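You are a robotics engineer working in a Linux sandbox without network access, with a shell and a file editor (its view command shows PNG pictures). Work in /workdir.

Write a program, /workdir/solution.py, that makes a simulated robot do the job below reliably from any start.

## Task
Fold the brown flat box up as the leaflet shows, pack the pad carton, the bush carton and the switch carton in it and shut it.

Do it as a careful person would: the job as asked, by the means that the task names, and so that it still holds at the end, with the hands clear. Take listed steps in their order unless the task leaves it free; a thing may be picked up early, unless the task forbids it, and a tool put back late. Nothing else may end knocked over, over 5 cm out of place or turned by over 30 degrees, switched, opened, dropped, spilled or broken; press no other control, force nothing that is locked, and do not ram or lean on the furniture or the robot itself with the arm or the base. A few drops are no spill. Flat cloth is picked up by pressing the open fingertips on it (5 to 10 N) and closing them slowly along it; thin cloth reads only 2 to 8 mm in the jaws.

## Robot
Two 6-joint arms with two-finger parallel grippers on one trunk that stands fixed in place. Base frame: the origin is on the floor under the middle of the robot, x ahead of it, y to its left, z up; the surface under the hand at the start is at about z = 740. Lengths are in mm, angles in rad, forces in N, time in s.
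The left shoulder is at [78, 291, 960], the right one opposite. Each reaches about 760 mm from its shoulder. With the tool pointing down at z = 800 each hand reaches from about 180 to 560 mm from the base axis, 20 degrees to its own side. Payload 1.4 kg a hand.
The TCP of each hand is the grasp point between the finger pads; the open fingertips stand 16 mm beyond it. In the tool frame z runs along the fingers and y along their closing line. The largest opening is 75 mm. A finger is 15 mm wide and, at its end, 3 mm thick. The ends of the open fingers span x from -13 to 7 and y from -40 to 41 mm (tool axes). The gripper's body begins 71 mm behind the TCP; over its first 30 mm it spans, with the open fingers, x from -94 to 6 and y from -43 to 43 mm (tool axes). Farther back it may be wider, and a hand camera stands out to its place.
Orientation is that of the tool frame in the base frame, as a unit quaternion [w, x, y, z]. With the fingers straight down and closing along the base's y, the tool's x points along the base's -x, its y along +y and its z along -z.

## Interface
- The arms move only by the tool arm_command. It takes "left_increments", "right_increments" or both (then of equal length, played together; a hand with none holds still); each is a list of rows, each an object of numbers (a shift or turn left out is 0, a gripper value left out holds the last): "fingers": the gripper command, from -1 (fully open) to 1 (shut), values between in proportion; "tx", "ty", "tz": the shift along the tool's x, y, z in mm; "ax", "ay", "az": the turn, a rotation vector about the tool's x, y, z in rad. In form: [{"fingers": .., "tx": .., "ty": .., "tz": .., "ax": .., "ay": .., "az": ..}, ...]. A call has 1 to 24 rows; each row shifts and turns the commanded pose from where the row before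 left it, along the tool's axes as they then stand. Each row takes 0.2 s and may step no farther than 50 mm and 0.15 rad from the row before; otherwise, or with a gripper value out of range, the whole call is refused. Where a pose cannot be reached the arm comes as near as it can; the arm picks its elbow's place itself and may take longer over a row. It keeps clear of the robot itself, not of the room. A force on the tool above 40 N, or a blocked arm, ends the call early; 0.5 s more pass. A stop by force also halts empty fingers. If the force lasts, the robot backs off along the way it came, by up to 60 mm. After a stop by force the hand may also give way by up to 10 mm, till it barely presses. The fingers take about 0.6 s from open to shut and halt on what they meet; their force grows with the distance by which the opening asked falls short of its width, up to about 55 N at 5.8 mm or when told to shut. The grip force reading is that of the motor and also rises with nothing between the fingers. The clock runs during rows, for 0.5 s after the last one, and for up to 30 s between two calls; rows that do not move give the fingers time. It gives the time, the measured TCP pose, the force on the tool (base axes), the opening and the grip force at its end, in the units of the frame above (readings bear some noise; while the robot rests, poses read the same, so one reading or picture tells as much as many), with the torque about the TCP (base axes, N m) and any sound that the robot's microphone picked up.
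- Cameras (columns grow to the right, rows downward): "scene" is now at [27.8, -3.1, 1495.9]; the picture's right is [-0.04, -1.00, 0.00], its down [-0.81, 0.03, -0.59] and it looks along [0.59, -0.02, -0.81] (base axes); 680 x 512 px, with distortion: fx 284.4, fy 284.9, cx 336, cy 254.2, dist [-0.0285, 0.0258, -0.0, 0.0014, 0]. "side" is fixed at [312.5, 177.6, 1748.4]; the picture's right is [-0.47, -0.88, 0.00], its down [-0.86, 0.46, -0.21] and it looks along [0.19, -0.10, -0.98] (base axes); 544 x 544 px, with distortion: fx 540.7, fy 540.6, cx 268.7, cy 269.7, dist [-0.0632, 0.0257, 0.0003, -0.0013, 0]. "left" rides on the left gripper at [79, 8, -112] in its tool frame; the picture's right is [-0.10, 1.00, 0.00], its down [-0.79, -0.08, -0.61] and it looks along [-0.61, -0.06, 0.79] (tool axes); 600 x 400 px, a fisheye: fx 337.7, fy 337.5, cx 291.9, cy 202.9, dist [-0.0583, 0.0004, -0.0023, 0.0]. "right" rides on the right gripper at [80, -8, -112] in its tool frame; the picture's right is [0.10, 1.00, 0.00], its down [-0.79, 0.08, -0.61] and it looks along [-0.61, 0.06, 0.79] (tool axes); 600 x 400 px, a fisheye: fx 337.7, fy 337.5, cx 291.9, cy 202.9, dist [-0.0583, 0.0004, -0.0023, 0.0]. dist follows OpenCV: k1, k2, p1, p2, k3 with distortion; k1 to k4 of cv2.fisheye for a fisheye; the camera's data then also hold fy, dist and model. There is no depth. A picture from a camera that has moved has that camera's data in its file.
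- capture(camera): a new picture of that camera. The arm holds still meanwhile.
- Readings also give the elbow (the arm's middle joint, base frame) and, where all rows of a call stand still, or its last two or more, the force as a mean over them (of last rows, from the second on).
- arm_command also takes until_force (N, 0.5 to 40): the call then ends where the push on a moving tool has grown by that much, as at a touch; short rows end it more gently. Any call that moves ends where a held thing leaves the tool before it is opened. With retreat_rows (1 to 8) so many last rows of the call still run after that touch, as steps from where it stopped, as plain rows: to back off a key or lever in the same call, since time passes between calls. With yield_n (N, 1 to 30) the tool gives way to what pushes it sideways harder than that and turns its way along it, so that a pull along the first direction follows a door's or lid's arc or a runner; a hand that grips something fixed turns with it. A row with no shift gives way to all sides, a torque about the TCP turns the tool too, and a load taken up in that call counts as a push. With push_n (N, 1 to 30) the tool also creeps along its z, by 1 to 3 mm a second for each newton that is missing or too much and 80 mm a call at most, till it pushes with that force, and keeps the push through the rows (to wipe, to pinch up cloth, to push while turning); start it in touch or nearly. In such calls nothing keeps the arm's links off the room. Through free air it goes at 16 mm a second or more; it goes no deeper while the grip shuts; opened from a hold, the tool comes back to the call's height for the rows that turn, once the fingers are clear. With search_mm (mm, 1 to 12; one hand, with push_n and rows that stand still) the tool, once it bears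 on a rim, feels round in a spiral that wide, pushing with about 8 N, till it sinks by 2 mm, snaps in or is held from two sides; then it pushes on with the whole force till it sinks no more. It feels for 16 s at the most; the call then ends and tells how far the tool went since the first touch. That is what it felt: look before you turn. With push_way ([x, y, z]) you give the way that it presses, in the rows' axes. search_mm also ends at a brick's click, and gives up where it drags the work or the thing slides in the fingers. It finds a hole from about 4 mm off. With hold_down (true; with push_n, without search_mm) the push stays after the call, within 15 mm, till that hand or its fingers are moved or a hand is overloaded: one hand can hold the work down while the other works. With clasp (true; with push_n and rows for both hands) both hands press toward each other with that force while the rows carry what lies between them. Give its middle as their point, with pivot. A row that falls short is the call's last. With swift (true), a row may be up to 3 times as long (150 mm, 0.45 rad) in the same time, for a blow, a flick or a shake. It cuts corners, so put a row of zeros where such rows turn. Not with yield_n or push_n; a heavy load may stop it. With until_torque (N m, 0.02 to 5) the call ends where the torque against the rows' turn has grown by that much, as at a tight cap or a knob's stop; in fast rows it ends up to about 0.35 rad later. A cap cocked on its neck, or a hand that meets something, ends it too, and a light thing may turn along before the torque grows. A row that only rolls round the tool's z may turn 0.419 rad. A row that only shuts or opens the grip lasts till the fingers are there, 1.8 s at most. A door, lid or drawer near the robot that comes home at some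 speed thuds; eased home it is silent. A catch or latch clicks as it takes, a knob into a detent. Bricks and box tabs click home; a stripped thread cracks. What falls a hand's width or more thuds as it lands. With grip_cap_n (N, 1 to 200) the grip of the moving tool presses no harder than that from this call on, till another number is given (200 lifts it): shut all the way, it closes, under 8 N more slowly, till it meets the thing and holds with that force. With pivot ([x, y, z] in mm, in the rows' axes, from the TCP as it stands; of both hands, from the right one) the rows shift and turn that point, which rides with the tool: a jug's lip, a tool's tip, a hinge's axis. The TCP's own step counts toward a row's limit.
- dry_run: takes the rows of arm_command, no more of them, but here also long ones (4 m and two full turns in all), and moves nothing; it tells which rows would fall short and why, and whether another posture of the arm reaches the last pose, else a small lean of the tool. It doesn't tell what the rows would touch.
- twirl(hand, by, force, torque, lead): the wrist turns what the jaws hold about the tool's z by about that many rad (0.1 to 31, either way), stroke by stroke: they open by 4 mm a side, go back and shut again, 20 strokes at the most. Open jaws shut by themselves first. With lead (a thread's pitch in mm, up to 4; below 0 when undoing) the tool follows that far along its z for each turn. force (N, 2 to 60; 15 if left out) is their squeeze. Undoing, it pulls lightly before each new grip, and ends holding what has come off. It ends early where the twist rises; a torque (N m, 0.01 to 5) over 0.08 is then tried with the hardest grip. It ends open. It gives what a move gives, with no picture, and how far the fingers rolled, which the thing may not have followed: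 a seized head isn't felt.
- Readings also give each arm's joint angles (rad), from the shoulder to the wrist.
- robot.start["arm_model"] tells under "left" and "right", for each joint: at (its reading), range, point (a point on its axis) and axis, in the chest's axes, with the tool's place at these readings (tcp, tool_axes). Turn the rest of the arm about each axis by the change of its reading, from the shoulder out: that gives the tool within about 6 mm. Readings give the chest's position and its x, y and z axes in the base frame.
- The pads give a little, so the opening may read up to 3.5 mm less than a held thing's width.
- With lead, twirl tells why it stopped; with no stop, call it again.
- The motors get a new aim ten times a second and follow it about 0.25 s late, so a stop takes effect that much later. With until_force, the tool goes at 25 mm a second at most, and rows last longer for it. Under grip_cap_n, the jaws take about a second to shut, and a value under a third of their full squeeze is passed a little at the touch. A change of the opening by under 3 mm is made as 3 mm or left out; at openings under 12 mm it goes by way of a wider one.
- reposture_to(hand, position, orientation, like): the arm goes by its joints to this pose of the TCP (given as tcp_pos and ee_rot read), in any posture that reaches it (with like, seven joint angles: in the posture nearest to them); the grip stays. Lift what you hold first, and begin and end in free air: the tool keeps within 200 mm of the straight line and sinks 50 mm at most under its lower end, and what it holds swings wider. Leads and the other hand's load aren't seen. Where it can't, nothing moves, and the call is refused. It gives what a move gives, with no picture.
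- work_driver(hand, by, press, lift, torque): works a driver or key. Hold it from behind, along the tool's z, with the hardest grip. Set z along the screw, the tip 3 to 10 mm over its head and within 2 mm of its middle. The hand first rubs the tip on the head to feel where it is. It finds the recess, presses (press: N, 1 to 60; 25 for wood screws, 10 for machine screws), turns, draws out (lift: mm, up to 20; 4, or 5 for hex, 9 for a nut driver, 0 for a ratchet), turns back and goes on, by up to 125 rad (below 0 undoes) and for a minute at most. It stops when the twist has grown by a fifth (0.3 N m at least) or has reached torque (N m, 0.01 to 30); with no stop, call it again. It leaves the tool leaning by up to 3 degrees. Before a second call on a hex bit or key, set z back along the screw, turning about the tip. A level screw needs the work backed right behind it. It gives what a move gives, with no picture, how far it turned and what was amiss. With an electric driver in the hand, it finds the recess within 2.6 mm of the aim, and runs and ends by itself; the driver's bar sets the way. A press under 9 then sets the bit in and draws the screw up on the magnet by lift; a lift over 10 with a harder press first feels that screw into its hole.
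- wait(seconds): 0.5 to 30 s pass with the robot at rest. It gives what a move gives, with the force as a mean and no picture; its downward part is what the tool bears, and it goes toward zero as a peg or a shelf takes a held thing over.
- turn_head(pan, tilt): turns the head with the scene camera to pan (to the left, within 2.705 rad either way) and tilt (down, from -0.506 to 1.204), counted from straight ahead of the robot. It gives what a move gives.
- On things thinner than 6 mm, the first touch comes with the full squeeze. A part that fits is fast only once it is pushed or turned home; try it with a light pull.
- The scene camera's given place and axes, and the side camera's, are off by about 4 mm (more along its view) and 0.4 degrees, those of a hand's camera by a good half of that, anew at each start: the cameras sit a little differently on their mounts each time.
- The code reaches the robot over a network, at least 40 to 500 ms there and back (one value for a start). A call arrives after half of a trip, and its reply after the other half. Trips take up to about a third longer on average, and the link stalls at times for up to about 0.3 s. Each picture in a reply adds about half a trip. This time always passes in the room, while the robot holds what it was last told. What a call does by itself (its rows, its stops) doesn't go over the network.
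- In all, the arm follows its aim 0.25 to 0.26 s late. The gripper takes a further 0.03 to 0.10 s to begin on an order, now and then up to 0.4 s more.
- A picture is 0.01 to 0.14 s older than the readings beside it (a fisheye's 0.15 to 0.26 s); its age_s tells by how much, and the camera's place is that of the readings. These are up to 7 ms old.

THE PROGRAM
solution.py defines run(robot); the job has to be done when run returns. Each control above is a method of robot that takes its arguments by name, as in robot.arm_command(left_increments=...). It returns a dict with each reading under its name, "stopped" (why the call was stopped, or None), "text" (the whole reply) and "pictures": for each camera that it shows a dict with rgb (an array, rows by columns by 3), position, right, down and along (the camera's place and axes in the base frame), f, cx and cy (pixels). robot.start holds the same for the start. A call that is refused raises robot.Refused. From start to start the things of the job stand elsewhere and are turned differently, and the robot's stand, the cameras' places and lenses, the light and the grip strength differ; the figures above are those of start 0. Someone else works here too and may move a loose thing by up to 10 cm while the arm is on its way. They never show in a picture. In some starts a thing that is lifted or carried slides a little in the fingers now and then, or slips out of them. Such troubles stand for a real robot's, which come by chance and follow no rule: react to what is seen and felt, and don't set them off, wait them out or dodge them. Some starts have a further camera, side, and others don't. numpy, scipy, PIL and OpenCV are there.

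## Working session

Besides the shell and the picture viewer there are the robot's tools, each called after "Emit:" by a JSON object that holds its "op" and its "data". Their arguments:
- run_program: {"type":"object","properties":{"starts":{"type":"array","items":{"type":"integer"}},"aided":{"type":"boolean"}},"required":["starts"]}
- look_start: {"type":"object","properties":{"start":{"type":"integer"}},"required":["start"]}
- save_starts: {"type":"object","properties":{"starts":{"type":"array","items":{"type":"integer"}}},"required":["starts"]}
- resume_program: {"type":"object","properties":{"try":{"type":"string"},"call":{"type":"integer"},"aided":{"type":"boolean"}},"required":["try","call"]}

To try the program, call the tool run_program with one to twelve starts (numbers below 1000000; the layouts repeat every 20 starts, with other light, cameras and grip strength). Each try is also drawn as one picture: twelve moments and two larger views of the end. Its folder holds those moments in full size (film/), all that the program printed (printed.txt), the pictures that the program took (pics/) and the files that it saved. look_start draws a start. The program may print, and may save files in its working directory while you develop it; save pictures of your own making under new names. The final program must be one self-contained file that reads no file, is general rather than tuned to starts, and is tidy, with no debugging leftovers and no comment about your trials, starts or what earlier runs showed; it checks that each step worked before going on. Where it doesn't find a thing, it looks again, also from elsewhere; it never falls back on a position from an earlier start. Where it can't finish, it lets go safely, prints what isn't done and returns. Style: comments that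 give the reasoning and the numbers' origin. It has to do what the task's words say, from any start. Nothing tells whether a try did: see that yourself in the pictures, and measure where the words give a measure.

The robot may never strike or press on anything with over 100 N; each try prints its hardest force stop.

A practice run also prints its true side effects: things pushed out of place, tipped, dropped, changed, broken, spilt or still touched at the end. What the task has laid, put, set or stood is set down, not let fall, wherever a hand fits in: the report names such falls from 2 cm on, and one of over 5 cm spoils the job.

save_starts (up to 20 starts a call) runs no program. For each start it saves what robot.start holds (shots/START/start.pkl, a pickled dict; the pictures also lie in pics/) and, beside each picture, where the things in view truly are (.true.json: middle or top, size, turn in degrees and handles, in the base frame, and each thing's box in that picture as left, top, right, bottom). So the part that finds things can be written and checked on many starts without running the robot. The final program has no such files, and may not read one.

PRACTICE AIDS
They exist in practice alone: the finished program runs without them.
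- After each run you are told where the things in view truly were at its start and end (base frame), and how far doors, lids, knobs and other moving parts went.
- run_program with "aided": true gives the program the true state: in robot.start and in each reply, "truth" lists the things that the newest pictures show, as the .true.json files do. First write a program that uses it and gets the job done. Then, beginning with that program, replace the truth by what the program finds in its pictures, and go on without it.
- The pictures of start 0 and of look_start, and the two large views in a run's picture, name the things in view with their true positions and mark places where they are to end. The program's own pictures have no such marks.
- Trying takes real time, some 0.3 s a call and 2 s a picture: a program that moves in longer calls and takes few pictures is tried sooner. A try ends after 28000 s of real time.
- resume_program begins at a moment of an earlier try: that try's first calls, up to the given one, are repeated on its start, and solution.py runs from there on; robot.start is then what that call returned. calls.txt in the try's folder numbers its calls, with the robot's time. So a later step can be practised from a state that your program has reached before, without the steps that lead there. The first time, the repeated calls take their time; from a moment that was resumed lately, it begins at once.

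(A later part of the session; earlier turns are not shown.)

```bash
cd /workdir && cat src/g_cell.py src/h_moves.py
```

```text
# ---------------------------------------------------------------- the robot as a whole

PARKED = vec(300, 420, 950)  # the left hand's place out of the head's view of the box
WIDE = vec(180, 540, 1000)  # and out of its view of the whole bench


class Cell:
    """The robot's controls, with both arms and the belief kept up to date.

    The blank lies with its lid to the right or to the left. All moves are written for the right
    and mirrored for the left: front is the arm at the box's front wall, back the one at its lid.
    """

    def __init__(self, robot):
        self.robot, self.belief = robot, Belief()
        self.left, self.right = (Arm(robot.start, name, self.belief) for name in ("left", "right"))
        self.arms = (self.left, self.right)
        self.bench_edge = self.leaflet = None
        self.mirror, self.clicks, self.retaken = 1, 0, set()

    @property
    def front(self):
        return self.arms[::self.mirror][0]

    @property
    def back(self):
        return self.arms[::self.mirror][1]

    def other(self, arm):
        return self.right if arm is self.left else self.left

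    def way(self, x, y, z=0.0):
        """A way in the box's axes, in the room."""
        return rot(UP * self.belief.mean[2]) @ vec(x, y, z)

    def at(self, x, y, z=0.0):
        """A point in the box's axes, in the room."""
        return vec(*self.belief.mean[:2], TABLE) + self.way(x, y, z)

    def place(self, x, y=0.0, turn=0.0):
        """A place for the box, mirrored. Unturned, it lies straight across the bench."""
        return vec(x, y * self.mirror, (90 + self.mirror * (90 + turn)) * DEG)

    def read(self, reply):
        for arm in self.arms:
            arm.read(reply)
        self.clicks += reply["text"].count("click")

    def restart(self, arms, stopped=True):
        """Commands each hand to where it is.

        After a stop its command is only roughly known, and after a row out of reach it may be off.
        Close to other things the robot refuses; this is then made up for when the arm is parked.
        """
        for arm in arms:
            (at, axes), arm.adrift = arm.reading, True
            if stopped:
                arm.restart()
            x, y, z, w = Rotation.from_matrix(axes).as_quat()
            with suppress(self.robot.Refused):
                reply = self.robot.reposture_to(hand=arm.name, position=at.tolist(), orientation=[w, x, y, z],
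                                                like=arm.readings)
                arm.restart()
                arm.adrift = False
                self.read(reply)

    def move(self, paths, tries=10, **options):
        """Takes each arm along its steps, two arms step for step together."""
        before = [dict(vars(arm)) for arm in paths]
        rows, ends = {arm: [] for arm in paths}, []
        try:
            for steps in zip(*paths.values()):
                for arm, step in zip(paths, steps):
                    rows[arm] += arm.plan(step)
                ends.append(max(map(len, rows.values())))
                for some in rows.values():
                    some += [{}] * (ends[-1] - len(some))
        except Trouble:
            for arm, state in zip(paths, before):
                vars(arm).update(state)
            raise
        for first in range(0, ends[-1], 24):
            chunk = {arm.name + "_increments": rows[arm][first:first + 24] for arm in paths}
            reply = self.robot.arm_command(**chunk, **options)
            self.read(reply)
            if not reply["stopped"] and "out of reach" not in reply["text"]:
                continue
            pressing = {arm: [arm.step] for arm in self.arms if arm not in paths and arm.force.any()}
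            self.restart(self.arms, reply["stopped"])
            # Card that slides between the fingers passes for a thing lost: press on and carry on.
            row = re.search(r"row (\d+).*held thing left", reply["stopped"] or "")
            if not row or not tries:
                raise Trouble(reply["stopped"] or "out of reach")
            if pressing:
                self.move(pressing, tries - 1)
            done = np.searchsorted(ends, first + int(row[1]))
            return self.move({arm: steps[done:] for arm, steps in paths.items()}, tries - 1, **options)

    def go(self, arm, *steps, **options):
        self.move({arm: steps}, **options)

    def pause(self, seconds):
        self.read(self.robot.wait(seconds=seconds))

    def settle(self, arm):
        """A hand's picture is older than its readings, so the hand has to have come to rest."""
        for _ in range(5):
            before = arm.reading[0]
            self.pause(0.5)
            if np.linalg.norm(arm.reading[0] - before) < 1.5:
                return

    def grip(self, arm, step, force, least):
        """Shuts the fingers at this step, and checks that at least so many mm lie between them."""
        self.go(arm, *[replace(step, opening=0)] * 4, grip_cap_n=force)
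        if arm.opening < least:
            raise Trouble(f"the {arm.name} hand shut on nothing")

    def park(self, *arms, at=PARKED, opening=None):
        self.move({arm: [arm.above(at * (1, arm.side, 1), opening=opening)] for arm in arms or self.arms})
        self.restart([arm for arm in arms or self.arms if arm.adrift])

    def back_off(self):
        """Eases both hands where they are, lets go, draws them out along their fingers and parks."""
        for arm in self.arms:
            at, axes = arm.pose()
            here, opening = Step(at, axes, ZERO, speed=60), min(arm.opening + 20, 75)
            out = arm.off(here, -60 * axes[:, 2], speed=100)
            self.go(arm, here, *[replace(here, opening=opening)] * 2, out,
                    arm.off(out, UP * max(0, PARKED[2] - out.at[2])))
        self.park()

    def picture(self, arm=None):
        """A picture from a hand or else the head, with the known errors of its camera put right."""
        camera = arm.name if arm else "scene"
        if arm:
            self.settle(arm)
        reply = self.robot.capture(camera=camera)
        self.clicks += reply["text"].count("click")
        picture = Picture(reply["pictures"][camera])
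        if arm:
            arm.see_fingers(picture)
            picture.block, picture.pivot = ARMS[arm.name], arm.reading[0]
            picture.errors = arm.errors(arm.joints, camera=True)
        else:
            picture.block, picture.pivot = HEAD, picture.position
            picture.errors = np.kron(np.eye(2), picture.axes)
        picture.correct(picture.errors @ self.belief.mean[picture.block])
        if self.bench_edge:  # the floor may be as brown as the card
            floor = np.array([(x, y, TABLE) for x, y in ((-300, -500), (3, -500), (3, 500), (-300, 500))])
            picture.paint(picture.hidden, floor + AHEAD * self.bench_edge, 1, 20)
        return picture

    def sees_box(self, arm=None):
        return self.belief.observe(self.picture(arm)) > 0

    def look(self, arm):
        """Checks the box's place from this hand, else from the head. It may have slid meanwhile."""
        picture = self.picture(arm)
        for shift, turn in ((3, 1), (12, 4)):
            self.belief.shaken(shift, turn)
            if self.belief.observe(picture):
                return
        if not self.sees_box():
            raise Trouble("the box is not where it was")

    def survey(self):
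        """Finds the box with the head, wherever it lies and however far a raised lid has swung."""
        belief, picture = self.belief, self.picture()
        belief.shaken(4, 1)
        if belief.observe(picture):
            return picture
        # Shut, the box looks the same from both ends. Once found, it won't have turned round.
        yaws = belief.mean[2] + np.arange(-45, 46, 3) * DEG if self.bench_edge else np.arange(0, 360, 3) * DEG
        guesses = [belief.mean[BOX][3:].copy()]
        if belief.angle("back") > 5:
            for angles in resting_angles(COVER)[::3]:
                guesses.append(guesses[0].copy())
                guesses[-1][[CREASES.index(crease) for crease in COVER]] = angles * DEG
        (share, *place), angles = max(((find_box(picture, guess, yaws), guess) for guess in guesses),
                                      key=lambda found: found[0])
        if share < 0.5:
            raise Trouble("the box is not in view")
        belief.put(np.r_[place, angles])
        belief.observe(picture)
        return picture

    def sights(self, creases):
        """Pictures of these panels from the head and, slantwise from either side, from both hands."""
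        self.park()
        pictures = [self.survey()]
        corners = np.vstack([corners for corners, (name, _) in zip(self.belief.shape().panels(), OUTLINES)
                             if name in creases])
        target = (corners.min(0) + corners.max(0)) / 2
        height = max(corners[:, 2].max() for corners in self.belief.shape().panels()) + 50
        for arm in self.arms:
            # From here the target lies 300 mm off, in the half of the picture that the hand leaves free.
            at = arm.foot + arm.away(target) * max(np.linalg.norm((target - arm.foot)[:2]) - 90, 250)
            self.go(arm, arm.above(vec(*at[:2], max(target[2] + 150, height)), 24, opening=75))
            pictures.append(self.picture(arm))
            self.park(arm)
        return pictures

    def inspect(self, *groups):
        """Measures the angles of creases, group by group. Those of a group are searched together."""
        creases = [crease for group in groups for crease in group]
        for crease in creases:
            self.belief.expect(crease, self.belief.angle(crease), 8)
        pictures = self.sights(creases)
        for group in groups:
            self.belief.scan(pictures, group)
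        self.belief.shaken(3, 1)
        for picture in pictures:
            self.belief.observe(picture)


# ---------------------------------------------------------------- ways of working the card
#
# A crease bends like a spring up to 17 degrees and yields under a steady torque from there on.
# Let go, it keeps about 0.6 of what it was bent beyond those 17, and 5 to 8 degrees more if it was
# held for ten seconds. So a panel that is to stand square has to be folded almost flat.

YIELD_TORQUE = 100.0  # N mm, for a side or the front wall


def springback(top):
    """The angle at which a crease comes to rest after it was folded to top."""
    return 0.585 * (top - 17)


class Crease:
    """One of the base's creases, seen from its end. Angles: 0 lies flat outward, 90 is upright."""

    def __init__(self, cell, x, y, out):
        self.cell, self.spot, self.outward = cell, (x, y, CARD / 2), out

    @property
    def hinge(self):
        return self.cell.at(*self.spot)

    def way(self, angle=0.0):
        return lean(self.cell.way(*self.outward), UP, angle)

    def plane(self, out, up):
        return self.way() * out + UP * up

    def at(self, radius, angle):
        """A point on the panel's outer face."""
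        return self.hinge + radius * self.way(angle) - CARD / 2 * self.way(angle + 90)

    def polar(self, point):
        """The radius and the panel's angle at which its outer face touches a point."""
        out, up = (point - self.hinge) @ self.way(), (point - self.hinge)[2]
        radius = np.hypot(out, up)
        return radius, (np.arctan2(up, out) / DEG + 90) % 360 - 90 + CARD / 2 / radius / DEG

    def hand(self, slant, camera=-AHEAD, pitch=0.0):
        """Tool axes that close across the crease, the hand leaning outward by slant."""
        return hand_axes(self.way(270 - slant), camera - self.way() * (self.way() @ camera), pitch)

    def fingertip(self, axes, opening, outer=True):
        """The inner edge of the outer or the inner finger's end, in the tool's axes."""
        return TIP + (0, np.sign(axes[:, 1] @ self.way()) * (1 if outer else -1) * opening / 2, 0)

    def pad_corner(self, axes, opening):
        """The lowest point of the outer finger's pad."""
        pitched = abs(axes[2, 0]) > 0.05
        return self.fingertip(axes, opening) + (lowest_corner(axes, 0)[0] if pitched else 1, 0, 1)


class Sweep:
    """Leads a fingertip round a crease.

    The arm gives by several mm a newton, so what the tip lags tells how much force was missing,
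    and that is added for the next step.
    """

    def __init__(self, cell, arm, crease, axes, point, extra=0.0):
        self.cell, self.arm, self.crease, self.axes, self.point = cell, arm, crease, axes, point
        self.extra = vec(extra, 0)  # along the arc and along the crease
        self.along, self.aside = np.cross(UP, crease.way()), 0.0

    def step(self, at, force=None, speed=120, opening=None):
        return Step(at, self.axes, self.point, opening, force, speed)

    def reached(self):
        return self.crease.polar(self.arm.where(self.point))

    def keep_track(self):
        """Stays at the place along the crease where the finger is, as sliding on would cost grip."""
        self.aside = (self.arm.where(self.point) - self.crease.hinge) @ self.along

    def to(self, angle, at, force, gain):
        ways, at = np.array([self.crease.way(angle + 90), self.along]), at + self.aside * self.along
        self.cell.go(self.arm, self.step(at, force + self.extra @ ways))
        lag = ways @ (at - self.arm.where(self.point))
        self.extra = self.extra + gain * lag / [self.arm.give(way, self.point) for way in ways]
        return lag[0]


class Hold:
    """A hand that hovers over the card, and then presses it onto the bench with its fingertips."""

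    def __init__(self, cell, arm, spot, axes, opening, height=CARD):
        self.cell, self.arm, self.spot, self.height = cell, arm, spot, height
        self.pose = Step(ZERO, axes, lowest_corner(axes, 0) * (1, 0, 1), opening)
        cell.go(arm, arm.off(self.step(), -90 * axes[:, 2]), self.step(8))

    def step(self, height=0.0, **changes):
        return replace(self.pose, at=self.cell.at(*self.spot, self.height + height), **changes)

    def press(self, force, sideways=ZERO):
        self.cell.go(self.arm, self.step(speed=30), self.step(force=sideways - UP * force, speed=60))

    def leave(self):
        self.cell.go(self.arm, self.step(speed=60), self.step(15, speed=60),
                     self.arm.off(self.step(), -90 * self.pose.axes[:, 2]))


def stance(cell, heading, pitch):
    """Axes of an upright hand whose camera is so many degrees round from straight ahead."""
    return hand_axes(-UP, rot(UP * cell.mirror * heading * DEG) @ AHEAD, pitch)


def lowest_corner(axes, opening):
    corners = np.array([(x, y * (opening / 2 + wall), 16)
                        for x in (-5, 7) for wall in (0, 2.5) for y in (1, -1)])
    return corners[(corners @ axes[2]).argmin()]


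def touch_bench(cell, arm, step, opening):
    """Sets a fingertip on the bench, whose height is known, and so corrects the arm's own."""
    cell.go(arm, replace(step, at=step.at + UP * 4, speed=40),
            replace(step, at=step.at - UP * 2, force=-UP * 2, speed=20))
    corner, errors = lowest_corner(step.axes, opening), arm.errors(arm.joints)
    row = (errors[:3] - skew(arm.pose()[1] @ corner) @ errors[3:])[2:]
    height = arm.where(corner)[2] - TABLE + 0.05 * arm.felt[2]
    cell.belief.measure(ARMS[arm.name], row, row @ cell.belief.mean[ARMS[arm.name]] - height, 0.4)


def flick(cell, crease, axes, opening, width, push, angles, hold):
    """Lifts a flat panel, which no finger gets under, by the friction of a pad on its cut edge.

    The fingertip slides along the bench against the edge, pushes toward the crease and takes the
    edge up through the angles. Gives the angle that the panel has sprung back to.
    """
    arm, out = cell.front, crease.way()
    corner, point = lowest_corner(axes, opening), crease.pad_corner(axes, opening)
    step = Sweep(cell, arm, crease, axes, point).step

    def edge(beyond=0.0, height=0.0):
        return crease.at(width + beyond, 0) + UP * ((point - corner) @ axes[2] + height)

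    def lift(push, angles, rest):
        def force(angle):
            bend = YIELD_TORQUE * min(angle / 17, 1) / width
            return bend * crease.way(angle + 90) - push * crease.way(angle)

        sweep = Sweep(cell, arm, crease, axes, point, 1)
        cell.go(arm, step(edge(), -out * min(push, 5) - UP * 3, 20), step(edge(0, -2), -out * 4 - UP * 5, 20),
                step(edge(), -out * push - UP * 2, 20))
        sweep.keep_track()
        for angle in angles:
            for _ in range(3):
                lag = sweep.to(angle, crease.at(width, angle), force(angle), (0.8, 0.4))
                # Off the edge, the finger springs in over the card.
                if (arm.where(point) - crease.hinge) @ crease.way(angle) < width - 9:
                    cell.go(arm, step(arm.where(point) + UP * 40))
                    return False
                if lag < min(3 if angle == angles[-1] else 7, 0.4 * width * angle * DEG):
                    break
        # Let go at once, the edge would snap off the pad. So it is led back down as the push eases.
        half = (angles[-1] + rest) / 2
        cell.go(arm, step(crease.at(width, half), 0.7 * force(half), 200),
                step(crease.at(width, rest), -0.3 * push * crease.way(rest), 200),
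                step(crease.at(width + 8, rest), speed=60))
        return True

    rest = springback(angles[-1]) - 1
    for _ in range(5):
        cell.go(arm, arm.off(step(edge(6), opening=opening), UP * 70), step(edge(6, 12)))
        cell.look(arm)
        touch_bench(cell, arm, step(edge(5)), opening)
        hold.press(17, out * max(push - 4, 0) / 2)
        # At first only the finger's corner bears on the cut face, and soon slides off it. But after
        # a nudge the crease's friction keeps the edge a millimetre up, where it lies on the pad.
        if lift(4, (2, 4.5), 3):
            cell.go(arm, step(edge(6, 3), speed=40), step(edge(5, -2), -UP * 2, 20))
            if lift(push, angles, rest):
                return rest
    raise Trouble("the edge keeps slipping off the finger")


def roll_over(cell, arm, name, root, out, along, radius, top, seconds, pitches=(0,)):
    """Takes an ear or a wing between the fingers and folds it to top by rolling the hand.

    root is the point of the crease that the fingertips are level with, out the way from there into
    the flat panel and along the way on along the crease, toward the hand.
    """
    def frame():
        shift, axes = cell.belief.shape().frames[PANELS[name][0]]
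        return shift + axes @ vec(*root, 0), axes @ vec(*out, 0), axes @ vec(*along, 0), axes[:, 2]

    def step(angle, opening, back=0.0, roll=None, speed=100):
        axes = hand_axes(-crease, side * lean(flat, inward, angle if roll is None else roll), pitch)
        at = centre + radius * lean(flat, inward, angle) + back * crease
        return Step(at, axes, TIP, opening, None, speed)

    def reaches(angle):
        return arm.margin(step(angle, 0).at, step(angle, 0).axes) > 0.14

    centre, flat, crease, inward = frame()
    start = cell.belief.angle(name)
    # The wrist may not roll all the way. It can start part way round, as the outer finger leads the
    # panel there from 75 degrees off, or end up to 12 degrees short and hold for longer.
    choices = []
    for side, pitch, short in itertools.product((1, -1), pitches, (0, 4, 8, 12)):
        angles = list(itertools.takewhile(reaches, range(top - short, int(start) - 10, -8)))
        if angles and angles[-1] < start + 75:
            cost = max(angles[-1], start, 0) + abs(pitch) / 2 + 3 * short
            choices.append((cost, max(angles[-1], start), angles[0], side, pitch))
    if not choices:
        raise Trouble(f"the {arm.name} hand cannot roll over {name}")
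    _, first, last, side, pitch = min(choices)
    opening = min(75, 46 + 0.7 * (first - start))
    cell.go(arm, arm.off(step(start, opening, roll=first), crease * 70))
    cell.look(arm)
    centre, flat, crease, inward = frame()
    cell.go(arm, step(start, opening, roll=first, speed=80), *[step(start, 36, roll=first)] * 2,
            *[step(angle, 30, roll=first, speed=40) for angle in np.linspace(start, first, 3)[1:]],
            *[step(first, 16)] * 2)
    cell.grip(arm, step(first, 0), 200, 1)
    cell.go(arm, *[step(angle, 0) for angle in np.linspace(first, last, 14)[1:]])
    cell.pause(seconds + top - last if start < 60 else 25)
    held, rest = arm.opening > 1, springback(last) + 2
    cell.go(arm, *[step(angle, 0) for angle in np.linspace(last, rest, 6)[1:]], *[step(rest, 30)] * 2,
            step(rest, 30, 30), arm.off(step(rest, 30), crease * 70))
    cell.belief.expect(name, 90, 5)
    cell.belief.shaken(5, 2)
    if not held:
        raise Trouble(f"{name} slipped out of the fingers")


def strip_is_flat(cell):
    """Whether front wall, top and inner wall still lie about level."""
    front, top, inner = map(cell.belief.angle, STRIP)
    return front + (top + inner) / 2 < 14


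def drag_spots(cell, goal):
    """For each arm a spot on the flat ends of the blank that it can press all the way to the goal."""
    def fits(arm, spot):
        ends = [drag_step(arm, place, spot).at for place in (cell.belief.mean[:3], goal)]
        return all(at[0] > max(cell.bench_edge + 15, 250) and 240 < np.linalg.norm((at - arm.foot)[:2]) < 530
                   for at in ends)

    # Far apart, the two fingers turn the blank best. A half raised strip overhangs the floor's edge.
    lines = {cell.front: (-155, -100, -40) if strip_is_flat(cell) else (-10,), cell.back: (275, 225, 170)}
    spots = {arm: next((spot[::-1] for spot in itertools.product(ys, (0, 40, -40, 70, -70))
                        if fits(arm, spot[::-1])), None) for arm, ys in lines.items()}
    return {arm: spot for arm, spot in spots.items() if spot}


def drag_step(arm, place, spot, shift=ZERO, **changes):
    at = vec(*place[:2], TABLE + CARD) + rot(UP * place[2]) @ vec(*spot, 0)
    tilt = np.clip((np.linalg.norm((at - arm.foot)[:2]) - 430) / 4.3, 0, 30)  # upright, it reaches 485 mm
    return Step(at + shift, arm.easy_axes(at, tilt, 30), **changes)


def drag(cell, goal):
    """Slides the blank under both hands' fingertips. Their pads grip it better than the bench does."""
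    spots, press = drag_spots(cell, goal), -9 * UP
    if not spots:
        raise Trouble("the blank is out of reach")

    def each(steps):
        cell.move({arm: steps(arm) for arm in spots})

    def step(arm, share, shift=ZERO, **changes):
        return drag_step(arm, start + change * share, spots[arm], shift, **changes)

    start, change = cell.belief.mean[:3].copy(), 0
    each(lambda arm: [step(arm, 0, UP * 100, opening=0, speed=FAST)])
    cell.look(next(iter(spots)))
    start = cell.belief.mean[:3].copy()
    change = np.r_[goal[:2] - start[:2], wrap(goal[2] - start[2])]
    each(lambda arm: [step(arm, 0, UP * 12), step(arm, 0, speed=30), step(arm, 0, force=press, speed=60)])
    landed = {arm: (arm.where() - step(arm, 0).at) * (1, 1, 0) for arm in spots}
    count = 1 + int(max(np.linalg.norm(step(arm, 1).at - step(arm, 0).at) for arm in spots) / 12)

    def pull(arm, share):
        """Too little for the bench's friction of 0.45, so that the blank never runs past its goal."""
        return 0.35 * 9 * unit(step(arm, share).at - step(arm, share - 1 / count).at + 1e-6)

    each(lambda arm: [step(arm, share, landed[arm], force=press + pull(arm, share), speed=70)
                      for share in np.arange(1, count + 1) / count])
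    pulls = {arm: pull(arm, 1) for arm in spots}
    for _ in range(4):
        short = {arm: (step(arm, 1, landed[arm]).at - arm.where()) * (1, 1, 0) for arm in spots}
        if max(map(np.linalg.norm, short.values())) < 4:
            break
        pulls = {arm: pulls[arm] + short[arm] / 8 for arm in spots}  # the arms give 8 mm a newton
        each(lambda arm: [step(arm, 1, landed[arm], force=press + pulls[arm], speed=20)])
    end = {arm: (arm.where() - step(arm, 1).at) * (1, 1, 0) for arm in spots}
    each(lambda arm: [step(arm, 1, end[arm], force=press), step(arm, 1, end[arm], speed=60),
                      step(arm, 1, end[arm] + UP * 15, speed=60), step(arm, 1, UP * 130)])
    cell.belief.mean[:3] = start + change
    cell.belief.shaken(10, 3)


def lies_at(cell, goal, shift, turn):
    place = cell.belief.mean[:3]
    return np.linalg.norm(place[:2] - goal[:2]) < shift and abs(wrap(place[2] - goal[2])) < turn * DEG


def bring(cell, goal):
    """Drags the blank till it lies within 10 mm and 3 degrees of the goal."""
    for _ in range(4):
        if lies_at(cell, goal, 10, 3):
            return
        drag(cell, goal)
        if not all([cell.sees_box(arm) for arm in cell.arms]):
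            cell.park()
            cell.survey()
    if not lies_at(cell, goal, 15, 5):
        raise Trouble("the blank does not follow the fingers")
```

```bash
cd /workdir && cat src/e_arm.py src/z_main.py src/a_head.py; cat dev/x343.py; cat dev/use.sh
```

```text
# ---------------------------------------------------------------- the arms

JOINTS = [0, 1, 3, 4, 5, 6]  # the third of the seven readings is not a joint of this arm
# From the force read against the lag behind the command: each joint's stiffness (N m a rad), and
# the lag that its friction leaves (rad).
STIFFNESS = vec(70, 75, 75, 10, 10, 10)
FRICTION_LAG = vec(4, 9, 9, 9, 5, 7) / 1000
FLEX = 0.1  # under load the links bend by a further tenth of the joints' lag, which no reading shows
MID_POSTURE = vec(0.7, 0.6, 1.6, 0.9, 1.57, 0)
TIP = vec(0, 0, 15)  # the end of the shut fingers, in the tool's axes
FINGER_ENDS = np.array([(6.4, 39, 14.6), (6.4, -39, 14.6)])  # the open ends as the camera sees them
ROW_TIME = 0.2
FAST = 230.0  # mm a second: just under a row's limit


@dataclass
class Step:
    """Bring the tool's point to at, with these axes, this opening and this force on the work."""
    at: np.ndarray
    axes: np.ndarray
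    point: np.ndarray = None
    opening: float = None
    force: np.ndarray = None
    speed: float = 150.0


class Arm:
    """One arm: its kinematics, its true place, and the rows that take it along a path."""

    def __init__(self, start, name, belief):
        self.name, self.belief = name, belief
        self.side = 1 if name == "left" else -1
        model = start["arm_model"][name]
        chest, axes = vec(*start["chest position"]), np.array(start["chest axes"]).T
        self.zero, self.limits = np.array(model["at"])[JOINTS], np.array(model["range"])[JOINTS]
        self.limits[2, 0] = 0.42  # the elbow is straight at 0.25, where the force cannot be reckoned
        self.points = np.array(model["point"])[JOINTS] @ axes.T + chest
        self.joint_axes = np.array([unit(axes @ model["axis"][j]) for j in JOINTS])
        self.tool = axes @ model["tcp"] + chest, nearest_rotation(axes @ np.array(model["tool_axes"]).T)
        self.foot, self.adrift = self.points[0], False
        self.read(start)
        self.restart()

    def read(self, reply):
        self.readings = list(reply[self.name + "_joint angles"])
        self.joints = np.array(self.readings)[JOINTS]
        w, x, y, z = reply[self.name + "_ee_rot"]
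        self.reading = vec(*reply[self.name + "_tcp_pos"]), Rotation.from_quat([x, y, z, w]).as_matrix()
        self.opening = reply[self.name + "_opening"]
        self.felt = vec(*reply[self.name + "_ft_force"])

    def restart(self):
        self.command, self.commanded_joints = self.reading, self.joints
        self.goal_joints = self.joints
        self.force, self.lead, self.heading = ZERO, np.zeros(6), np.zeros(6)

    def chain(self, joints):
        """The tool's place and axes, a point on each joint's axis, and the tool's Jacobian."""
        turn, shift, points, axes = np.eye(3), ZERO, [], []
        for point, axis, angle in zip(self.points, self.joint_axes, joints - self.zero):
            points.append(turn @ point + shift)
            axes.append(turn @ axis)
            local = rot(axis * angle)
            shift, turn = shift + turn @ (point - local @ point), turn @ local
        at, points, axes = turn @ self.tool[0] + shift, np.array(points), np.array(axes)
        return at, turn @ self.tool[1], points, np.vstack([np.cross(axes, at - points).T, axes.T])

    def solve(self, at, axes, joints=None):
        """Joints for a pose, and how far they stay from their limits (below 0: out of reach)."""
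        if joints is None:
            bearing = np.arctan2(at[1] - self.foot[1], at[0] - self.foot[0])
            joints = np.r_[bearing * self.joint_axes[0, 2], MID_POSTURE[1:]]
        scale = vec(1, 1, 1, 200, 200, 200)
        for _ in range(60):
            now, now_axes, _, jacobian = self.chain(joints)
            error = np.r_[at - now, cv2.Rodrigues(axes @ now_axes.T)[0].ravel()] * scale
            if np.abs(error).max() < 0.02:
                return joints, min((joints - self.limits[:, 0]).min(), (self.limits[:, 1] - joints).min())
            jacobian = jacobian * scale[:, None]
            change = np.linalg.solve(jacobian.T @ jacobian + 25 * np.eye(6), jacobian.T @ error)
            joints = joints + change * min(1, 0.4 / np.abs(change).max())
        return joints, -1.0

    def errors(self, joints, camera=False):
        """How the tool (or its camera) is shifted and turned by each error of ARM_SPREAD."""
        at, axes, points, jacobian = self.chain(joints)
        # Rough link masses (kg) are enough: the fitted sag of each joint scales its torque.
        loads = [(2, (points[1] + points[2]) / 2, 1.5), (3, (points[2] + points[3]) / 2, 1.0),
                 (4, points[4], 0.5), (5, points[5], 0.4), (6, at + axes @ (-35, 0, -100), 0.7)]
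        torque = np.zeros(6)
        for count, centre, mass in loads:
            moments = np.cross(centre - points[:count], -UP * 9.81 * mass / 1000)
            torque[:count] += (moments * jacobian[3:, :count].T).sum(1)
        foot = np.eye(6)
        foot[:3, 3:] = -skew(at - self.foot)
        return np.hstack([jacobian, np.kron(np.eye(2), axes) * camera, (jacobian * torque)[:, 1:5],
                          foot, jacobian * (joints - MID_POSTURE)])

    def error(self, joints):
        return self.errors(joints) @ self.belief.mean[ARMS[self.name]]

    def see_fingers(self, picture):
        """The open fingers' ends in the hand's own picture show how its camera sits on its mount."""
        at, axes = self.reading
        ends = at + FINGER_ENDS @ axes.T
        expected = picture.project(ends)
        found = [picture.finger_end(pixel) for pixel in expected]
        if self.opening > 74 and all(pixel is not None for pixel in found):
            points = ends.repeat(2, 0)
            gradient = pixel_gradient(picture, points, np.tile(np.eye(2), (2, 1)))
            mount = self.errors(self.joints, camera=True) - self.errors(self.joints)
            jacobian = -np.c_[gradient, np.cross(points - at, gradient)] @ mount
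            self.belief.measure(ARMS[self.name], jacobian, (found - expected).ravel(), 1.0)

    def pose(self):
        """Where the tool truly is."""
        error = self.error(self.joints) - FLEX * self.chain(self.joints)[3] @ self.lead
        return self.reading[0] + error[:3], rot(error[3:]) @ self.reading[1]

    def pose_at(self, joints):
        """Where the tool truly is at these joint readings, without a load."""
        (at, axes), error = self.chain(joints)[:2], self.error(joints)
        return at + error[:3], rot(error[3:]) @ axes

    def where(self, point=TIP):
        at, axes = self.pose()
        return at + axes @ point

    def give(self, way, point=TIP):
        """How many millimetres the tool's point gives along a way for each newton along it."""
        _, axes, _, jacobian = self.chain(self.joints)
        return ((np.r_[way, np.cross(axes @ point, way)] @ jacobian) ** 2 / STIFFNESS).sum() / 1000

    def margin(self, at, axes, point=TIP):
        """How far the joints stay from their limits (rad) with the tool's point at this place."""
        return self.joints_for(at - axes @ point, axes)[1]

    def away(self, at):
        return unit((at - self.foot) * (1, 1, 0))

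    def easy_axes(self, at, tilt=0.0, roll=0.0):
        """The hand tilted away from the arm's foot, and rolled so that its camera goes outward."""
        camera = rot(-UP * self.side * roll * DEG) @ -self.away(at)
        return rot(np.cross(self.away(at), UP) * tilt * DEG) @ hand_axes(-UP, camera)

    def off(self, step, shift, **changes):
        """A step through free air, shifted from another. It tilts outward if its reach needs it."""
        at, point = step.at + shift, TIP if step.point is None else step.point
        tilted = (rot(np.cross(self.away(at), UP) * tilt * DEG) @ step.axes for tilt in range(0, 60, 4))
        axes = next((axes for axes in tilted if self.margin(at, axes, point) > 0.15), step.axes)
        return replace(step, **{"at": at, "axes": axes, "force": None, "speed": FAST, **changes})

    def above(self, at, tilt=0.0, roll=0.0, opening=None):
        """A step through free air to an easy pose."""
        return self.off(Step(at, self.easy_axes(at, tilt, roll), opening=opening), ZERO)

    def joints_for(self, at, axes, near=None):
        """The joint readings at which the tool truly has this pose, and their margin."""
        near = self.solve(at, axes, near)[0]
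        error = self.error(near)
        return self.solve(at - error[:3], rot(-error[3:]) @ axes, near)

    def rows_to(self, joints, opening):
        """Rows that take the command to these joints, within a row's 50 mm and 0.15 rad."""
        at, axes = self.chain(joints)[:2]
        count = 1 + int(max(np.linalg.norm(at - self.command[0]) / 47,
                            np.linalg.norm(rotvec(self.command[1].T @ axes)) / 0.14))
        rows = []
        for between in np.linspace(self.commanded_joints, joints, count + 1)[1:]:
            at, axes = self.chain(between)[:2]
            move = np.r_[self.command[1].T @ (at - self.command[0]), rotvec(self.command[1].T @ axes)]
            rows.append(dict(zip(("tx", "ty", "tz", "ax", "ay", "az"), move.tolist())))
            if opening is not None:
                rows[-1]["fingers"] = float(np.clip(1 - opening / 37.5, -1, 1))
            self.command = at, axes
        self.commanded_joints = joints
        return rows

    def plan(self, step):
        """Rows for one step. The command leads the path by what force and friction will bend."""
        self.step = step
        point = TIP if step.point is None else step.point
        force = ZERO if step.force is None else step.force
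        first, (last, margin) = self.goal_joints, self.joints_for(step.at - step.axes @ point, step.axes)
        if margin < 0.01:
            raise Trouble(f"the {self.name} arm cannot reach {step.at.round()}")
        start, start_axes = self.pose_at(first)
        start, start_force, stride = start + start_axes @ point, self.force, step.speed * ROW_TIME
        count = max(1, np.linalg.norm(step.at - start) / stride,
                    np.linalg.norm(rotvec(start_axes.T @ step.axes)) / 0.1,
                    np.linalg.norm(force - start_force) / max(2, stride / 4))
        rows = []
        for share in np.linspace(0, 1, int(np.ceil(count - 0.05)) + 1)[1:]:
            # The point goes straight. The hand turns as the joints would, so never past their limits.
            between = first + (last - first) * share
            axes = self.pose_at(between)[1]
            joints, margin = self.joints_for(start + (step.at - start) * share - axes @ point, axes, between)
            joints = joints if margin > 0.08 else between
            self.force = start_force + (force - start_force) * share
            wrench = np.r_[self.force, np.cross(axes @ point, self.force)] / 1000
            lead = self.chain(joints)[3].T @ wrench / STIFFNESS
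            # Friction opposes a joint's motion, or the growing load on one that stands still.
            loading = np.where(np.abs(lead) > np.abs(self.lead), lead - self.lead, 0)
            moving = joints - self.goal_joints
            drive = np.where(np.abs(moving) > 0.002, moving, moving + loading)
            self.heading = np.clip(self.heading + drive / 0.002, -1, 1)
            self.goal_joints, self.lead = joints, lead
            rows += self.rows_to(joints + (1 + FLEX) * lead + FRICTION_LAG * self.heading, step.opening)
        return rows


def hand_axes(along, camera, pitch=0.0):
    """Tool axes with the fingers along one way and the camera to another, then pitched toward it."""
    z = unit(along)
    x = unit(camera - z * (z @ camera))
    return np.array([x, np.cross(z, x), z]).T @ rot(vec(0, pitch * DEG, 0))


# ---------------------------------------------------------------- the job

# Places of the left hand, with tilt and roll, that all show the blank and spread over the joints'
# working ranges, so that the arm's errors can be told apart.
SIGHTS = [(260, 130, 880, 0, 0), (330, 170, 830, 15, 80), (400, 40, 820, 20, -30), (300, -60, 830, 20, -90),
          (430, 110, 800, 0, 90), (300, 60, 790, 10, 30), (380, 200, 800, -10, 0)]


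def find_blank(cell):
    cell.read(cell.robot.turn_head(pan=0, tilt=0.95))
    cell.restart(cell.arms)
    cell.park(at=WIDE, opening=75)
    picture = cell.survey()
    cell.bench_edge, cell.leaflet = find_bench_edge(picture), find_leaflet(picture)
    cell.mirror = 1 if np.cos(cell.belief.mean[2]) < 0 else -1


def calibrate(cell, arm):
    belief, fits = cell.belief, 0
    before = belief.mean.copy(), belief.cov.copy()
    for x, y, z, tilt, roll in SIGHTS:
        at = vec(x, y * arm.side + cell.belief.mean[1] / 2, z)
        cell.go(arm, arm.above(at, tilt, roll, 75))
        fits += cell.sees_box(arm)
    cell.park(arm)
    # Had the blank been moved meanwhile, that would pass for an error of the arm.
    if fits < 4 or not cell.sees_box():
        belief.mean, belief.cov = before
        raise Trouble(f"the {arm.name} hand does not see the blank where the head does")


def job(cell):
    """The steps in the leaflet's order: what, how it is done, and how it is checked."""
    yield "find the blank", lambda: find_blank(cell), cell.survey
    for arm in cell.arms:
        yield f"calibrate the {arm.name} arm", lambda: calibrate(cell, arm), cell.survey
    yield "make room", lambda: clear_bench(cell), cell.survey
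    for which, sx in (("far", -cell.mirror), ("near", cell.mirror)):
        side, ears = [("side", sx)], [[("ear", sx, sy)] for sy in (1, -1)]
        yield (f"fold up the {which} side", lambda: fold_side(cell, which),
               lambda: check_creases(cell, side, side, *ears))
    for which, sy in (("front", -1), ("back", 1)):
        yield (f"fold in the {which} ears", lambda: fold_ears(cell, sy),
               lambda: check_creases(cell, [("ear", 1, sy), ("ear", -1, sy)]))
    yield "roll the front wall over", lambda: fold_front(cell), lambda: check_front(cell)
    yield "fold up the back", lambda: raise_back(cell), lambda: check_back(cell)
    yield ("fold in the wings", lambda: fold_wings(cell),
           lambda: check_creases(cell, [("wing", 1), ("wing", -1)]))
    yield "fold in the flap", lambda: fold_flap(cell), lambda: check_creases(cell, ["flap"])
    for name in CARTONS:
        yield f"pack the {name} carton", lambda: pack(cell, name), lambda: check_packed(cell, name)
    yield "shut the lid", lambda: shut_lid(cell), lambda: check_shut(cell)


def attempt(cell, what, work, check):
    """Tries a step up to six times. Each try leaves out what the last check found done."""
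    faults = (Trouble, cell.robot.Refused, ValueError, cv2.error)  # a useless picture can upset a fit
    for _ in range(6):
        done = True
        for part in (work, check):
            try:
                part()
            except faults as trouble:
                print(f"{what}: {trouble}")
                done = False
                with suppress(*faults):
                    cell.back_off()
        if done:
            return True
    return False


def run(robot):
    cell = Cell(robot)
    steps = job(cell)
    for what, work, check in steps:
        if not attempt(cell, what, work, check):
            print("Not done:", ", ".join([what] + [step[0] for step in steps]))
            return
    print("The box is folded, packed and shut.")
"""Folds the flat service kit box, packs the three cartons and shuts the lid."""
import itertools
import re
from contextlib import suppress
from dataclasses import dataclass, replace

import cv2
import numpy as np
from scipy.ndimage import binary_fill_holes, map_coordinates
from scipy.spatial.transform import Rotation

DEG = np.pi / 180
UP = np.array([0.0, 0.0, 1.0])
AHEAD = np.array([1.0, 0.0, 0.0])
ZERO = np.zeros(3)
TABLE = 740.0  # height of the bench top, from the task; the arms' calibration takes up the rest


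class Trouble(Exception):
    """A step went wrong in a way that looking again and retrying may mend."""


def vec(*values):
    return np.array(values, float)


def unit(v):
    return v / np.linalg.norm(v)


def lean(way, toward, angle):
    """A way turned by so many degrees toward another that is square to it."""
    return way * np.cos(angle * DEG) + toward * np.sin(angle * DEG)


def rot(v):
    """The rotation matrix of a rotation vector."""
    return cv2.Rodrigues(np.asarray(v, float))[0]


def rotvec(matrix):
    return Rotation.from_matrix(matrix).as_rotvec()


def skew(v):
    return np.array([[0, -v[2], v[1]], [v[2], 0, -v[0]], [-v[1], v[0], 0]])


def nearest_rotation(matrix):
    u, _, v = np.linalg.svd(matrix)
    return u @ v


def wrap(angle):
    return (angle + np.pi) % (2 * np.pi) - np.pi


exec(open('/workdir/dev/H.py').read())
def setup(robot):
    global CELL,print
    import builtins
    def print(*a): LOG('PRINT',*a)
    spy=Spy(robot); spy.pics=0; spy.t=0
    CELL=c=restore(spy,'123_start1027/ck3'); c.read(robot.start); c.index=8
    for a in c.arms: a.restart()
    b=spy.box(); c.belief.mean[:3]=b[0]+DB[0],b[1]+DB[1],b[2]*DEG
    for k,v in spy.angles().items(): c.belief.expect(k,v,1)
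    _rp=robot.reposture_to
    class R2:
        start=robot.start; Refused=robot.Refused
        def __getattr__(s,k):
            f=getattr(robot,k)
            def g(**kw):
                try: return f(**kw)
                except robot.Refused as e: LOG('   refused',k,str(e)[:200]); raise
            return g
    spy.r=R2()
    return c
DB=(6,1)
# usage: use.sh [run-number step [stop]] : sets solution.py to the harness, resuming at that step
cd /workdir
if [ -n "$1" ] && [ "$1" != "-" ]; then d=$(basename runs/$1*); echo "FROM='$d/ck$2'; STOP=${3:-None}" > solution.py; echo $d; grep "^== $2 " runs/$d/log.txt; else echo "STOP=${2:-None}" > solution.py; fi
echo "exec(open('/workdir/dev/H.py').read())" >> solution.py
```

```bash
cd /workdir && cat dev/H.py; ls runs | tail -20; ls runs/125*; tail -60 runs/125*/log.txt | cut -c1-260
```

```text
# harness for the final source: logs truth against belief, checkpoints each step, resumes
SRC='/workdir/src'
exec(open('/workdir/dev/h.py').read())
def caller():
    f=sys._getframe(2); n=[]
    while f and len(n)<1:
        if f.f_code.co_name not in('go','move','_mv','each','both','grip','park','<lambda>','fit','look','<listcomp>','to','_ft','squeeze','_g'): n.append('%s:%d'%(f.f_code.co_name,f.f_lineno))
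        f=f.f_back
    return n[0]
def errs(c):
    r=c.robot; t=r.T.get('brown flat box'); o=''
    if t and 'brown flat box' in r.fresh: o='dbox %s %.1f'%(c.belief.mean[:2]-t['centre'][:2],wrap(c.belief.mean[2]-t['yaw']*DEG)/DEG)
    return o+''.join(' %s:%.0f/%.0f'%(nm(k),c.belief.angle(k),v) for k,v in r.angles().items() if abs(c.belief.angle(k)-v)>2.5)
def things(c):
    r=c.robot; o=''; seen=vars(r).setdefault('cs',{})
    for n in CARTONS:
        t=r.T.get(n+' carton')
        if t:
            v=np.r_[t['centre'],t['yaw'],t.get('tilt',0)]
            if n not in seen or np.abs(seen[n]-v).max()>3: seen[n]=v; o+=' %s%s'%(n,v.round().astype(int).tolist())
    return o
_move,_obs,_attempt,_find,_scan=Cell.move,Belief.observe,attempt,find_carton,Belief.scan
def _mv(c,paths,*a,**k):
    try: _move(c,paths,*a,**k)
    finally:
        B=rot(UP*c.belief.mean[2]); o=''
        for arm,st in paths.items():
            s=st[-1]; e=(arm.where(TIP if s.point is None else s.point)-s.at)@B
            o+=' %s e%s o%.0f L%.0f F%s'%('fb'[arm is c.back],e.round().astype(int).tolist(),arm.opening,np.linalg.norm(arm.command[0]-arm.reading[0]),(arm.felt@B).round().astype(int).tolist())
        LOG(caller()+o.replace(', ',','),c.robot.say()+things(c))
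def _ft(b,pic,*a):
    r=_obs(b,pic,*a); LOG('   fit p%d'%CELL.robot.pics,r,errs(CELL)); return r
def _sc(b,pic,ranges):
    _scan(b,pic,ranges); LOG('   scan',{nm(k):(round(b.angle(k)),CELL.robot.T.get('brown flat box '+{v:n for n,v in SHORT.items()}[k],{}).get('now')) for k in ranges})
def find_carton(pic,name,*a,**k):
    p=_find(pic,name,*a,**k); t=CELL.robot.T.get(name+' carton')
    LOG('   find',name,None if p is None else '%s %.0f'%(p[:2]-t['centre'][:2],wrap(2*(p[2]-t['yaw']*DEG))/2/DEG) if t else p); return p
_pic=Cell.picture
def _p(c,arm=None):
    r=c.robot; r.pics=r.n+1; p=_pic(c,arm); d={k:v for k,v in vars(p).items() if k not in('light','brown','hidden','rgb')}
    pickle.dump(dict(pic=d,png=cv2.imencode('.png',p.rgb[...,::-1])[1],belief=plain(c.belief),angles={k:r.T['brown flat box '+n].get('now',0) for n,k in SHORT.items() if 'brown flat box '+n in r.T},box=r.box(),index=c.index,T={n:r.T.get(n+' carton') for n in CARTONS}),open('p%03d.pkl'%r.n,'wb'))
    return p
if 'Off' not in globals(): Cell.move,Belief.observe,Belief.scan,Cell.picture=_mv,_ft,_sc,_p
_sights=Cell.sights
def _si(c,creases):
    pics=_sights(c,creases); r=c.robot
    pickle.dump(dict(pics=[{k:v for k,v in vars(p).items() if k not in('light','brown','hidden')} for p in pics],belief=plain(c.belief),creases=creases,angles={k:r.T['brown flat box '+n].get('now',0) for n,k in SHORT.items() if 'brown flat box '+n in r.T},box=r.box(),index=c.index),open('sight%03d.pkl'%r.n,'wb'))
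    return pics
if 'Off' not in globals(): Cell.sights=_si
def key(rep): return '%.1f_%d'%(rep['t'],round(1000*sum(rep['left_joint angles']+rep['right_joint angles'])))
def run(robot):
    global CELL,print
    import builtins,traceback
    def print(*a): LOG('PRINT',*a); builtins.print(*a)
    spy=Spy(robot); spy.pics=0; first=0; spy.t=0
    if globals().get('FROM'):
        CELL=c=restore(spy,FROM); first=c.index; LOG('from',FROM)
        vars(c).update({k:v for k,v in vars(Cell(Spy(type('R',(),dict(start=pickle.load(open('/workdir/shots/13/start.pkl','rb')),Refused=0))))).items() if k not in vars(c)})
    else: CELL=c=Cell(spy)
    t0=time.time()
    try:
        for i,(what,work,doubts) in enumerate(job(c)):
            if i<first: continue
            c.index=i; LOG('==',i,what,'call',spy.n,'t',spy.t,'real %.0f'%(time.time()-t0))
            if i: checkpoint(c,'ck%d'%i)
            if i==globals().get('STOP'): return
            if not attempt(c,what,work,doubts): LOG('FAILED',what); c.back_off(); break
        c.picture(); spy.told={}; spy.lb=''; spy.cs={}; LOG('END',spy.say(),things(c),'t',spy.t,'real %.0f'%(time.time()-t0))
    except Exception: LOG('CRASH',traceback.format_exc()[-900:])
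def checkpoint(c,name):
    pickle.dump(dict(n=c.robot.n,cell=plain(c),refs={},belief=plain(c.belief),left=plain(c.left),right=plain(c.right)),open(name+'.pkl','wb'))
117_start1015
118_start1015
119_start1015
120_start1015
121_start1021
121_start1022
121_start1023
121_start1024
121_start1025
121_start1027
121_start1028
121_start1029
121_start1030
121_start1031
121_start1033
121_start1035
122_start1027
123_start1027
124_start1027
125_start1027
calls.txt
film
film.png
log.txt
p066.pkl
p069.pkl
p073.pkl
p080.pkl
p107.pkl
p110.pkl
p117.pkl
p118.pkl
p123.pkl
p126.pkl
p131.pkl
p138.pkl
p139.pkl
p149.pkl
p151.pkl
p153.pkl
p161.pkl
p164.pkl
p168.pkl
p180.pkl
p183.pkl
p187.pkl
p199.pkl
p202.pkl
p206.pkl
p218.pkl
p221.pkl
p225.pkl
pics
printed.txt
sight074.pkl
sight132.pkl
sight169.pkl
sight188.pkl
sight207.pkl
sight226.pkl
solution.py
PRINT roll the front wall over: out of reach
   ! 176 left hand out of reach, approached as far as the arm can: row 4 (row 4: the arm would meet the other arm; short by 6.0 mm and 0.0 rad)
back_off:129 f e[4,-1,-77] o20 L1 F[1,0,0] #178 
sights:190 f e[0,1,-1] o20 L2 F[0,2,-2] b e[1,1,-4] o0 L2 F[2,0,-1] #179 
   fit p180 184 dbox [8.4 1.4] 1.8 front:52/46 top:28/47 inner:29/53 back:0/13 s-:93/85
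sights:199 f e[1,0,1] o75 L6 F[2,0,-1] #181 
sights:201 f e[1,2,-2] o75 L3 F[0,4,-2] #184 
sights:199 b e[-3,-2,-1] o75 L6 F[0,3,-2] #185 
sights:201 b e[1,-2,-3] o75 L3 F[1,0,-1] #188 
   scan {'front': (72, 46.2), 'top': (30, 47.0), 'inner': (30, 52.7)}
   fit p186 301 dbox [8.4 0.7] 1.9 front:88/46 top:29/47 inner:29/53 back:0/13 s-:93/85
   fit p186 0 dbox [8.4 0.7] 1.9 front:88/46 top:29/47 inner:29/53 back:0/13 s-:93/85
   fit p186 0 dbox [8.4 0.7] 1.9 front:88/46 top:29/47 inner:29/53 back:0/13 s-:93/85
PRINT roll the front wall over: the tabs have not clicked home
back_off:129 f e[0,1,0] o75 L4 F[0,-1,0] #189 
back_off:129 b e[-1,-4,-3] o75 L4 F[2,1,-2] #190 
back_off:131 f e[-1,1,-1] o75 L5 F[0,0,1] b e[3,1,-2] o75 L3 F[0,-1,0] #191 
   ! 192 left hand out of reach, approached as far as the arm can: row 18 (row 18: the arm would meet the other arm; short by 12.0 mm and 0.052 rad)
   ! 192 right hand out of reach, approached as far as the arm can: row 18 (row 18: the arm would meet the other arm; short by 10.0 mm and 0.052 rad)
   ! 192 stopped in row 18 (left hand): the arm was blocked (arm near the other arm); the commanded pose is now the measured one
drag:267 f e[42,-15,6] o0 L1 F[1,0,1] b e[-29,11,6] o0 L0 F[0,0,0] #194 
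PRINT roll the front wall over: stopped in row 18 (left hand): the arm was blocked (arm near the other arm); the commanded pose is now the measured one
back_off:129 f e[1,0,-3] o20 L4 F[2,1,-2] #195 
back_off:129 b e[-2,2,-1] o20 L3 F[1,1,0] #196 
back_off:131 f e[2,1,0] o20 L1 F[0,1,-1] b e[1,1,-4] o20 L1 F[1,1,0] #197 
sights:190 f e[2,0,0] o20 L1 F[0,2,-1] b e[1,1,-4] o20 L1 F[1,1,-1] #198 
   fit p199 300 dbox [8.3 0.6] 1.8 front:89/46 top:28/47 inner:28/53 back:1/13 s-:93/85
sights:199 f e[1,-2,-2] o75 L7 F[1,0,-1] #200 
sights:201 f e[2,0,1] o75 L1 F[0,3,-2] #203 
sights:199 b e[-2,-2,-1] o74 L6 F[-1,1,0] #204 
sights:201 b e[-1,2,-5] o74 L2 F[1,0,0] #207 
   scan {'front': (78, 46.2), 'top': (24, 47.0), 'inner': (24, 52.7)}
   fit p205 304 dbox [8.2 0.5] 1.8 front:89/46 top:24/47 inner:20/53 back:1/13 s-:93/85
   fit p205 0 dbox [8.2 0.5] 1.8 front:89/46 top:24/47 inner:20/53 back:1/13 s-:93/85
   fit p205 0 dbox [8.2 0.5] 1.8 front:89/46 top:24/47 inner:20/53 back:1/13 s-:93/85
PRINT roll the front wall over: the tabs have not clicked home
back_off:129 f e[1,0,0] o75 L5 F[-1,1,-3] #208 
back_off:129 b e[-1,0,-4] o74 L5 F[0,0,-1] #209 
back_off:131 f e[0,0,0] o75 L5 F[1,0,1] b e[-1,1,-1] o74 L5 F[1,1,1] #210 
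   ! 211 left hand out of reach, approached as far as the arm can: row 18 (row 18: the arm would meet the other arm; short by 22.0 mm and 0.105 rad)
   ! 211 right hand out of reach, approached as far as the arm can: row 18 (row 18: the arm would meet the other arm; short by 10.0 mm and 0.052 rad)
drag:267 f e[19,-9,7] o0 L1 F[0,1,0] b e[-10,5,2] o0 L1 F[0,-1,0] #213 
PRINT roll the front wall over: out of reach
   ! 214 left hand out of reach, approached as far as the arm can: row 5 (row 5: the arm would meet the other arm; short by 20.0 mm and 0.0 rad)
back_off:129 f e[3,0,-72] o20 L1 F[0,-1,0] #216 
sights:190 f e[-1,0,1] o20 L3 F[1,2,-2] b e[1,1,-5] o0 L2 F[0,1,1] #217 
   fit p218 313 dbox [7.9 0.6] 1.8 front:89/46 top:24/47 inner:15/53 back:1/13 s+:90/88 s-:93/85
sights:199 f e[0,-1,0] o74 L5 F[-1,-1,0] #219 
sights:201 f e[3,2,0] o74 L2 F[0,3,-1] #222 
sights:199 b e[0,0,-4] o74 L6 F[0,4,-1] #223 
sights:201 b e[3,3,-4] o74 L3 F[2,1,-1] #226 
   scan {'front': (78, 46.2), 'top': (24, 47.0), 'inner': (24, 52.7)}
   fit p224 309 dbox [7.9 0.5] 1.8 front:89/46 top:24/47 inner:18/53 back:1/13 s+:90/88 s-:93/85
   fit p224 0 dbox [7.9 0.5] 1.8 front:89/46 top:24/47 inner:18/53 back:1/13 s+:90/88 s-:93/85
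   fit p224 0 dbox [7.9 0.5] 1.8 front:89/46 top:24/47 inner:18/53 back:1/13 s+:90/88 s-:93/85
PRINT roll the front wall over: the tabs have not clicked home
back_off:129 f e[0,0,-2] o74 L6 F[0,0,-2] #227 
back_off:129 b e[-3,-2,-2] o74 L3 F[0,1,-2] #228 
back_off:131 f e[-1,1,0] o74 L5 F[1,0,1] b e[1,3,-3] o74 L2 F[2,0,0] #229 
RESULT False
```

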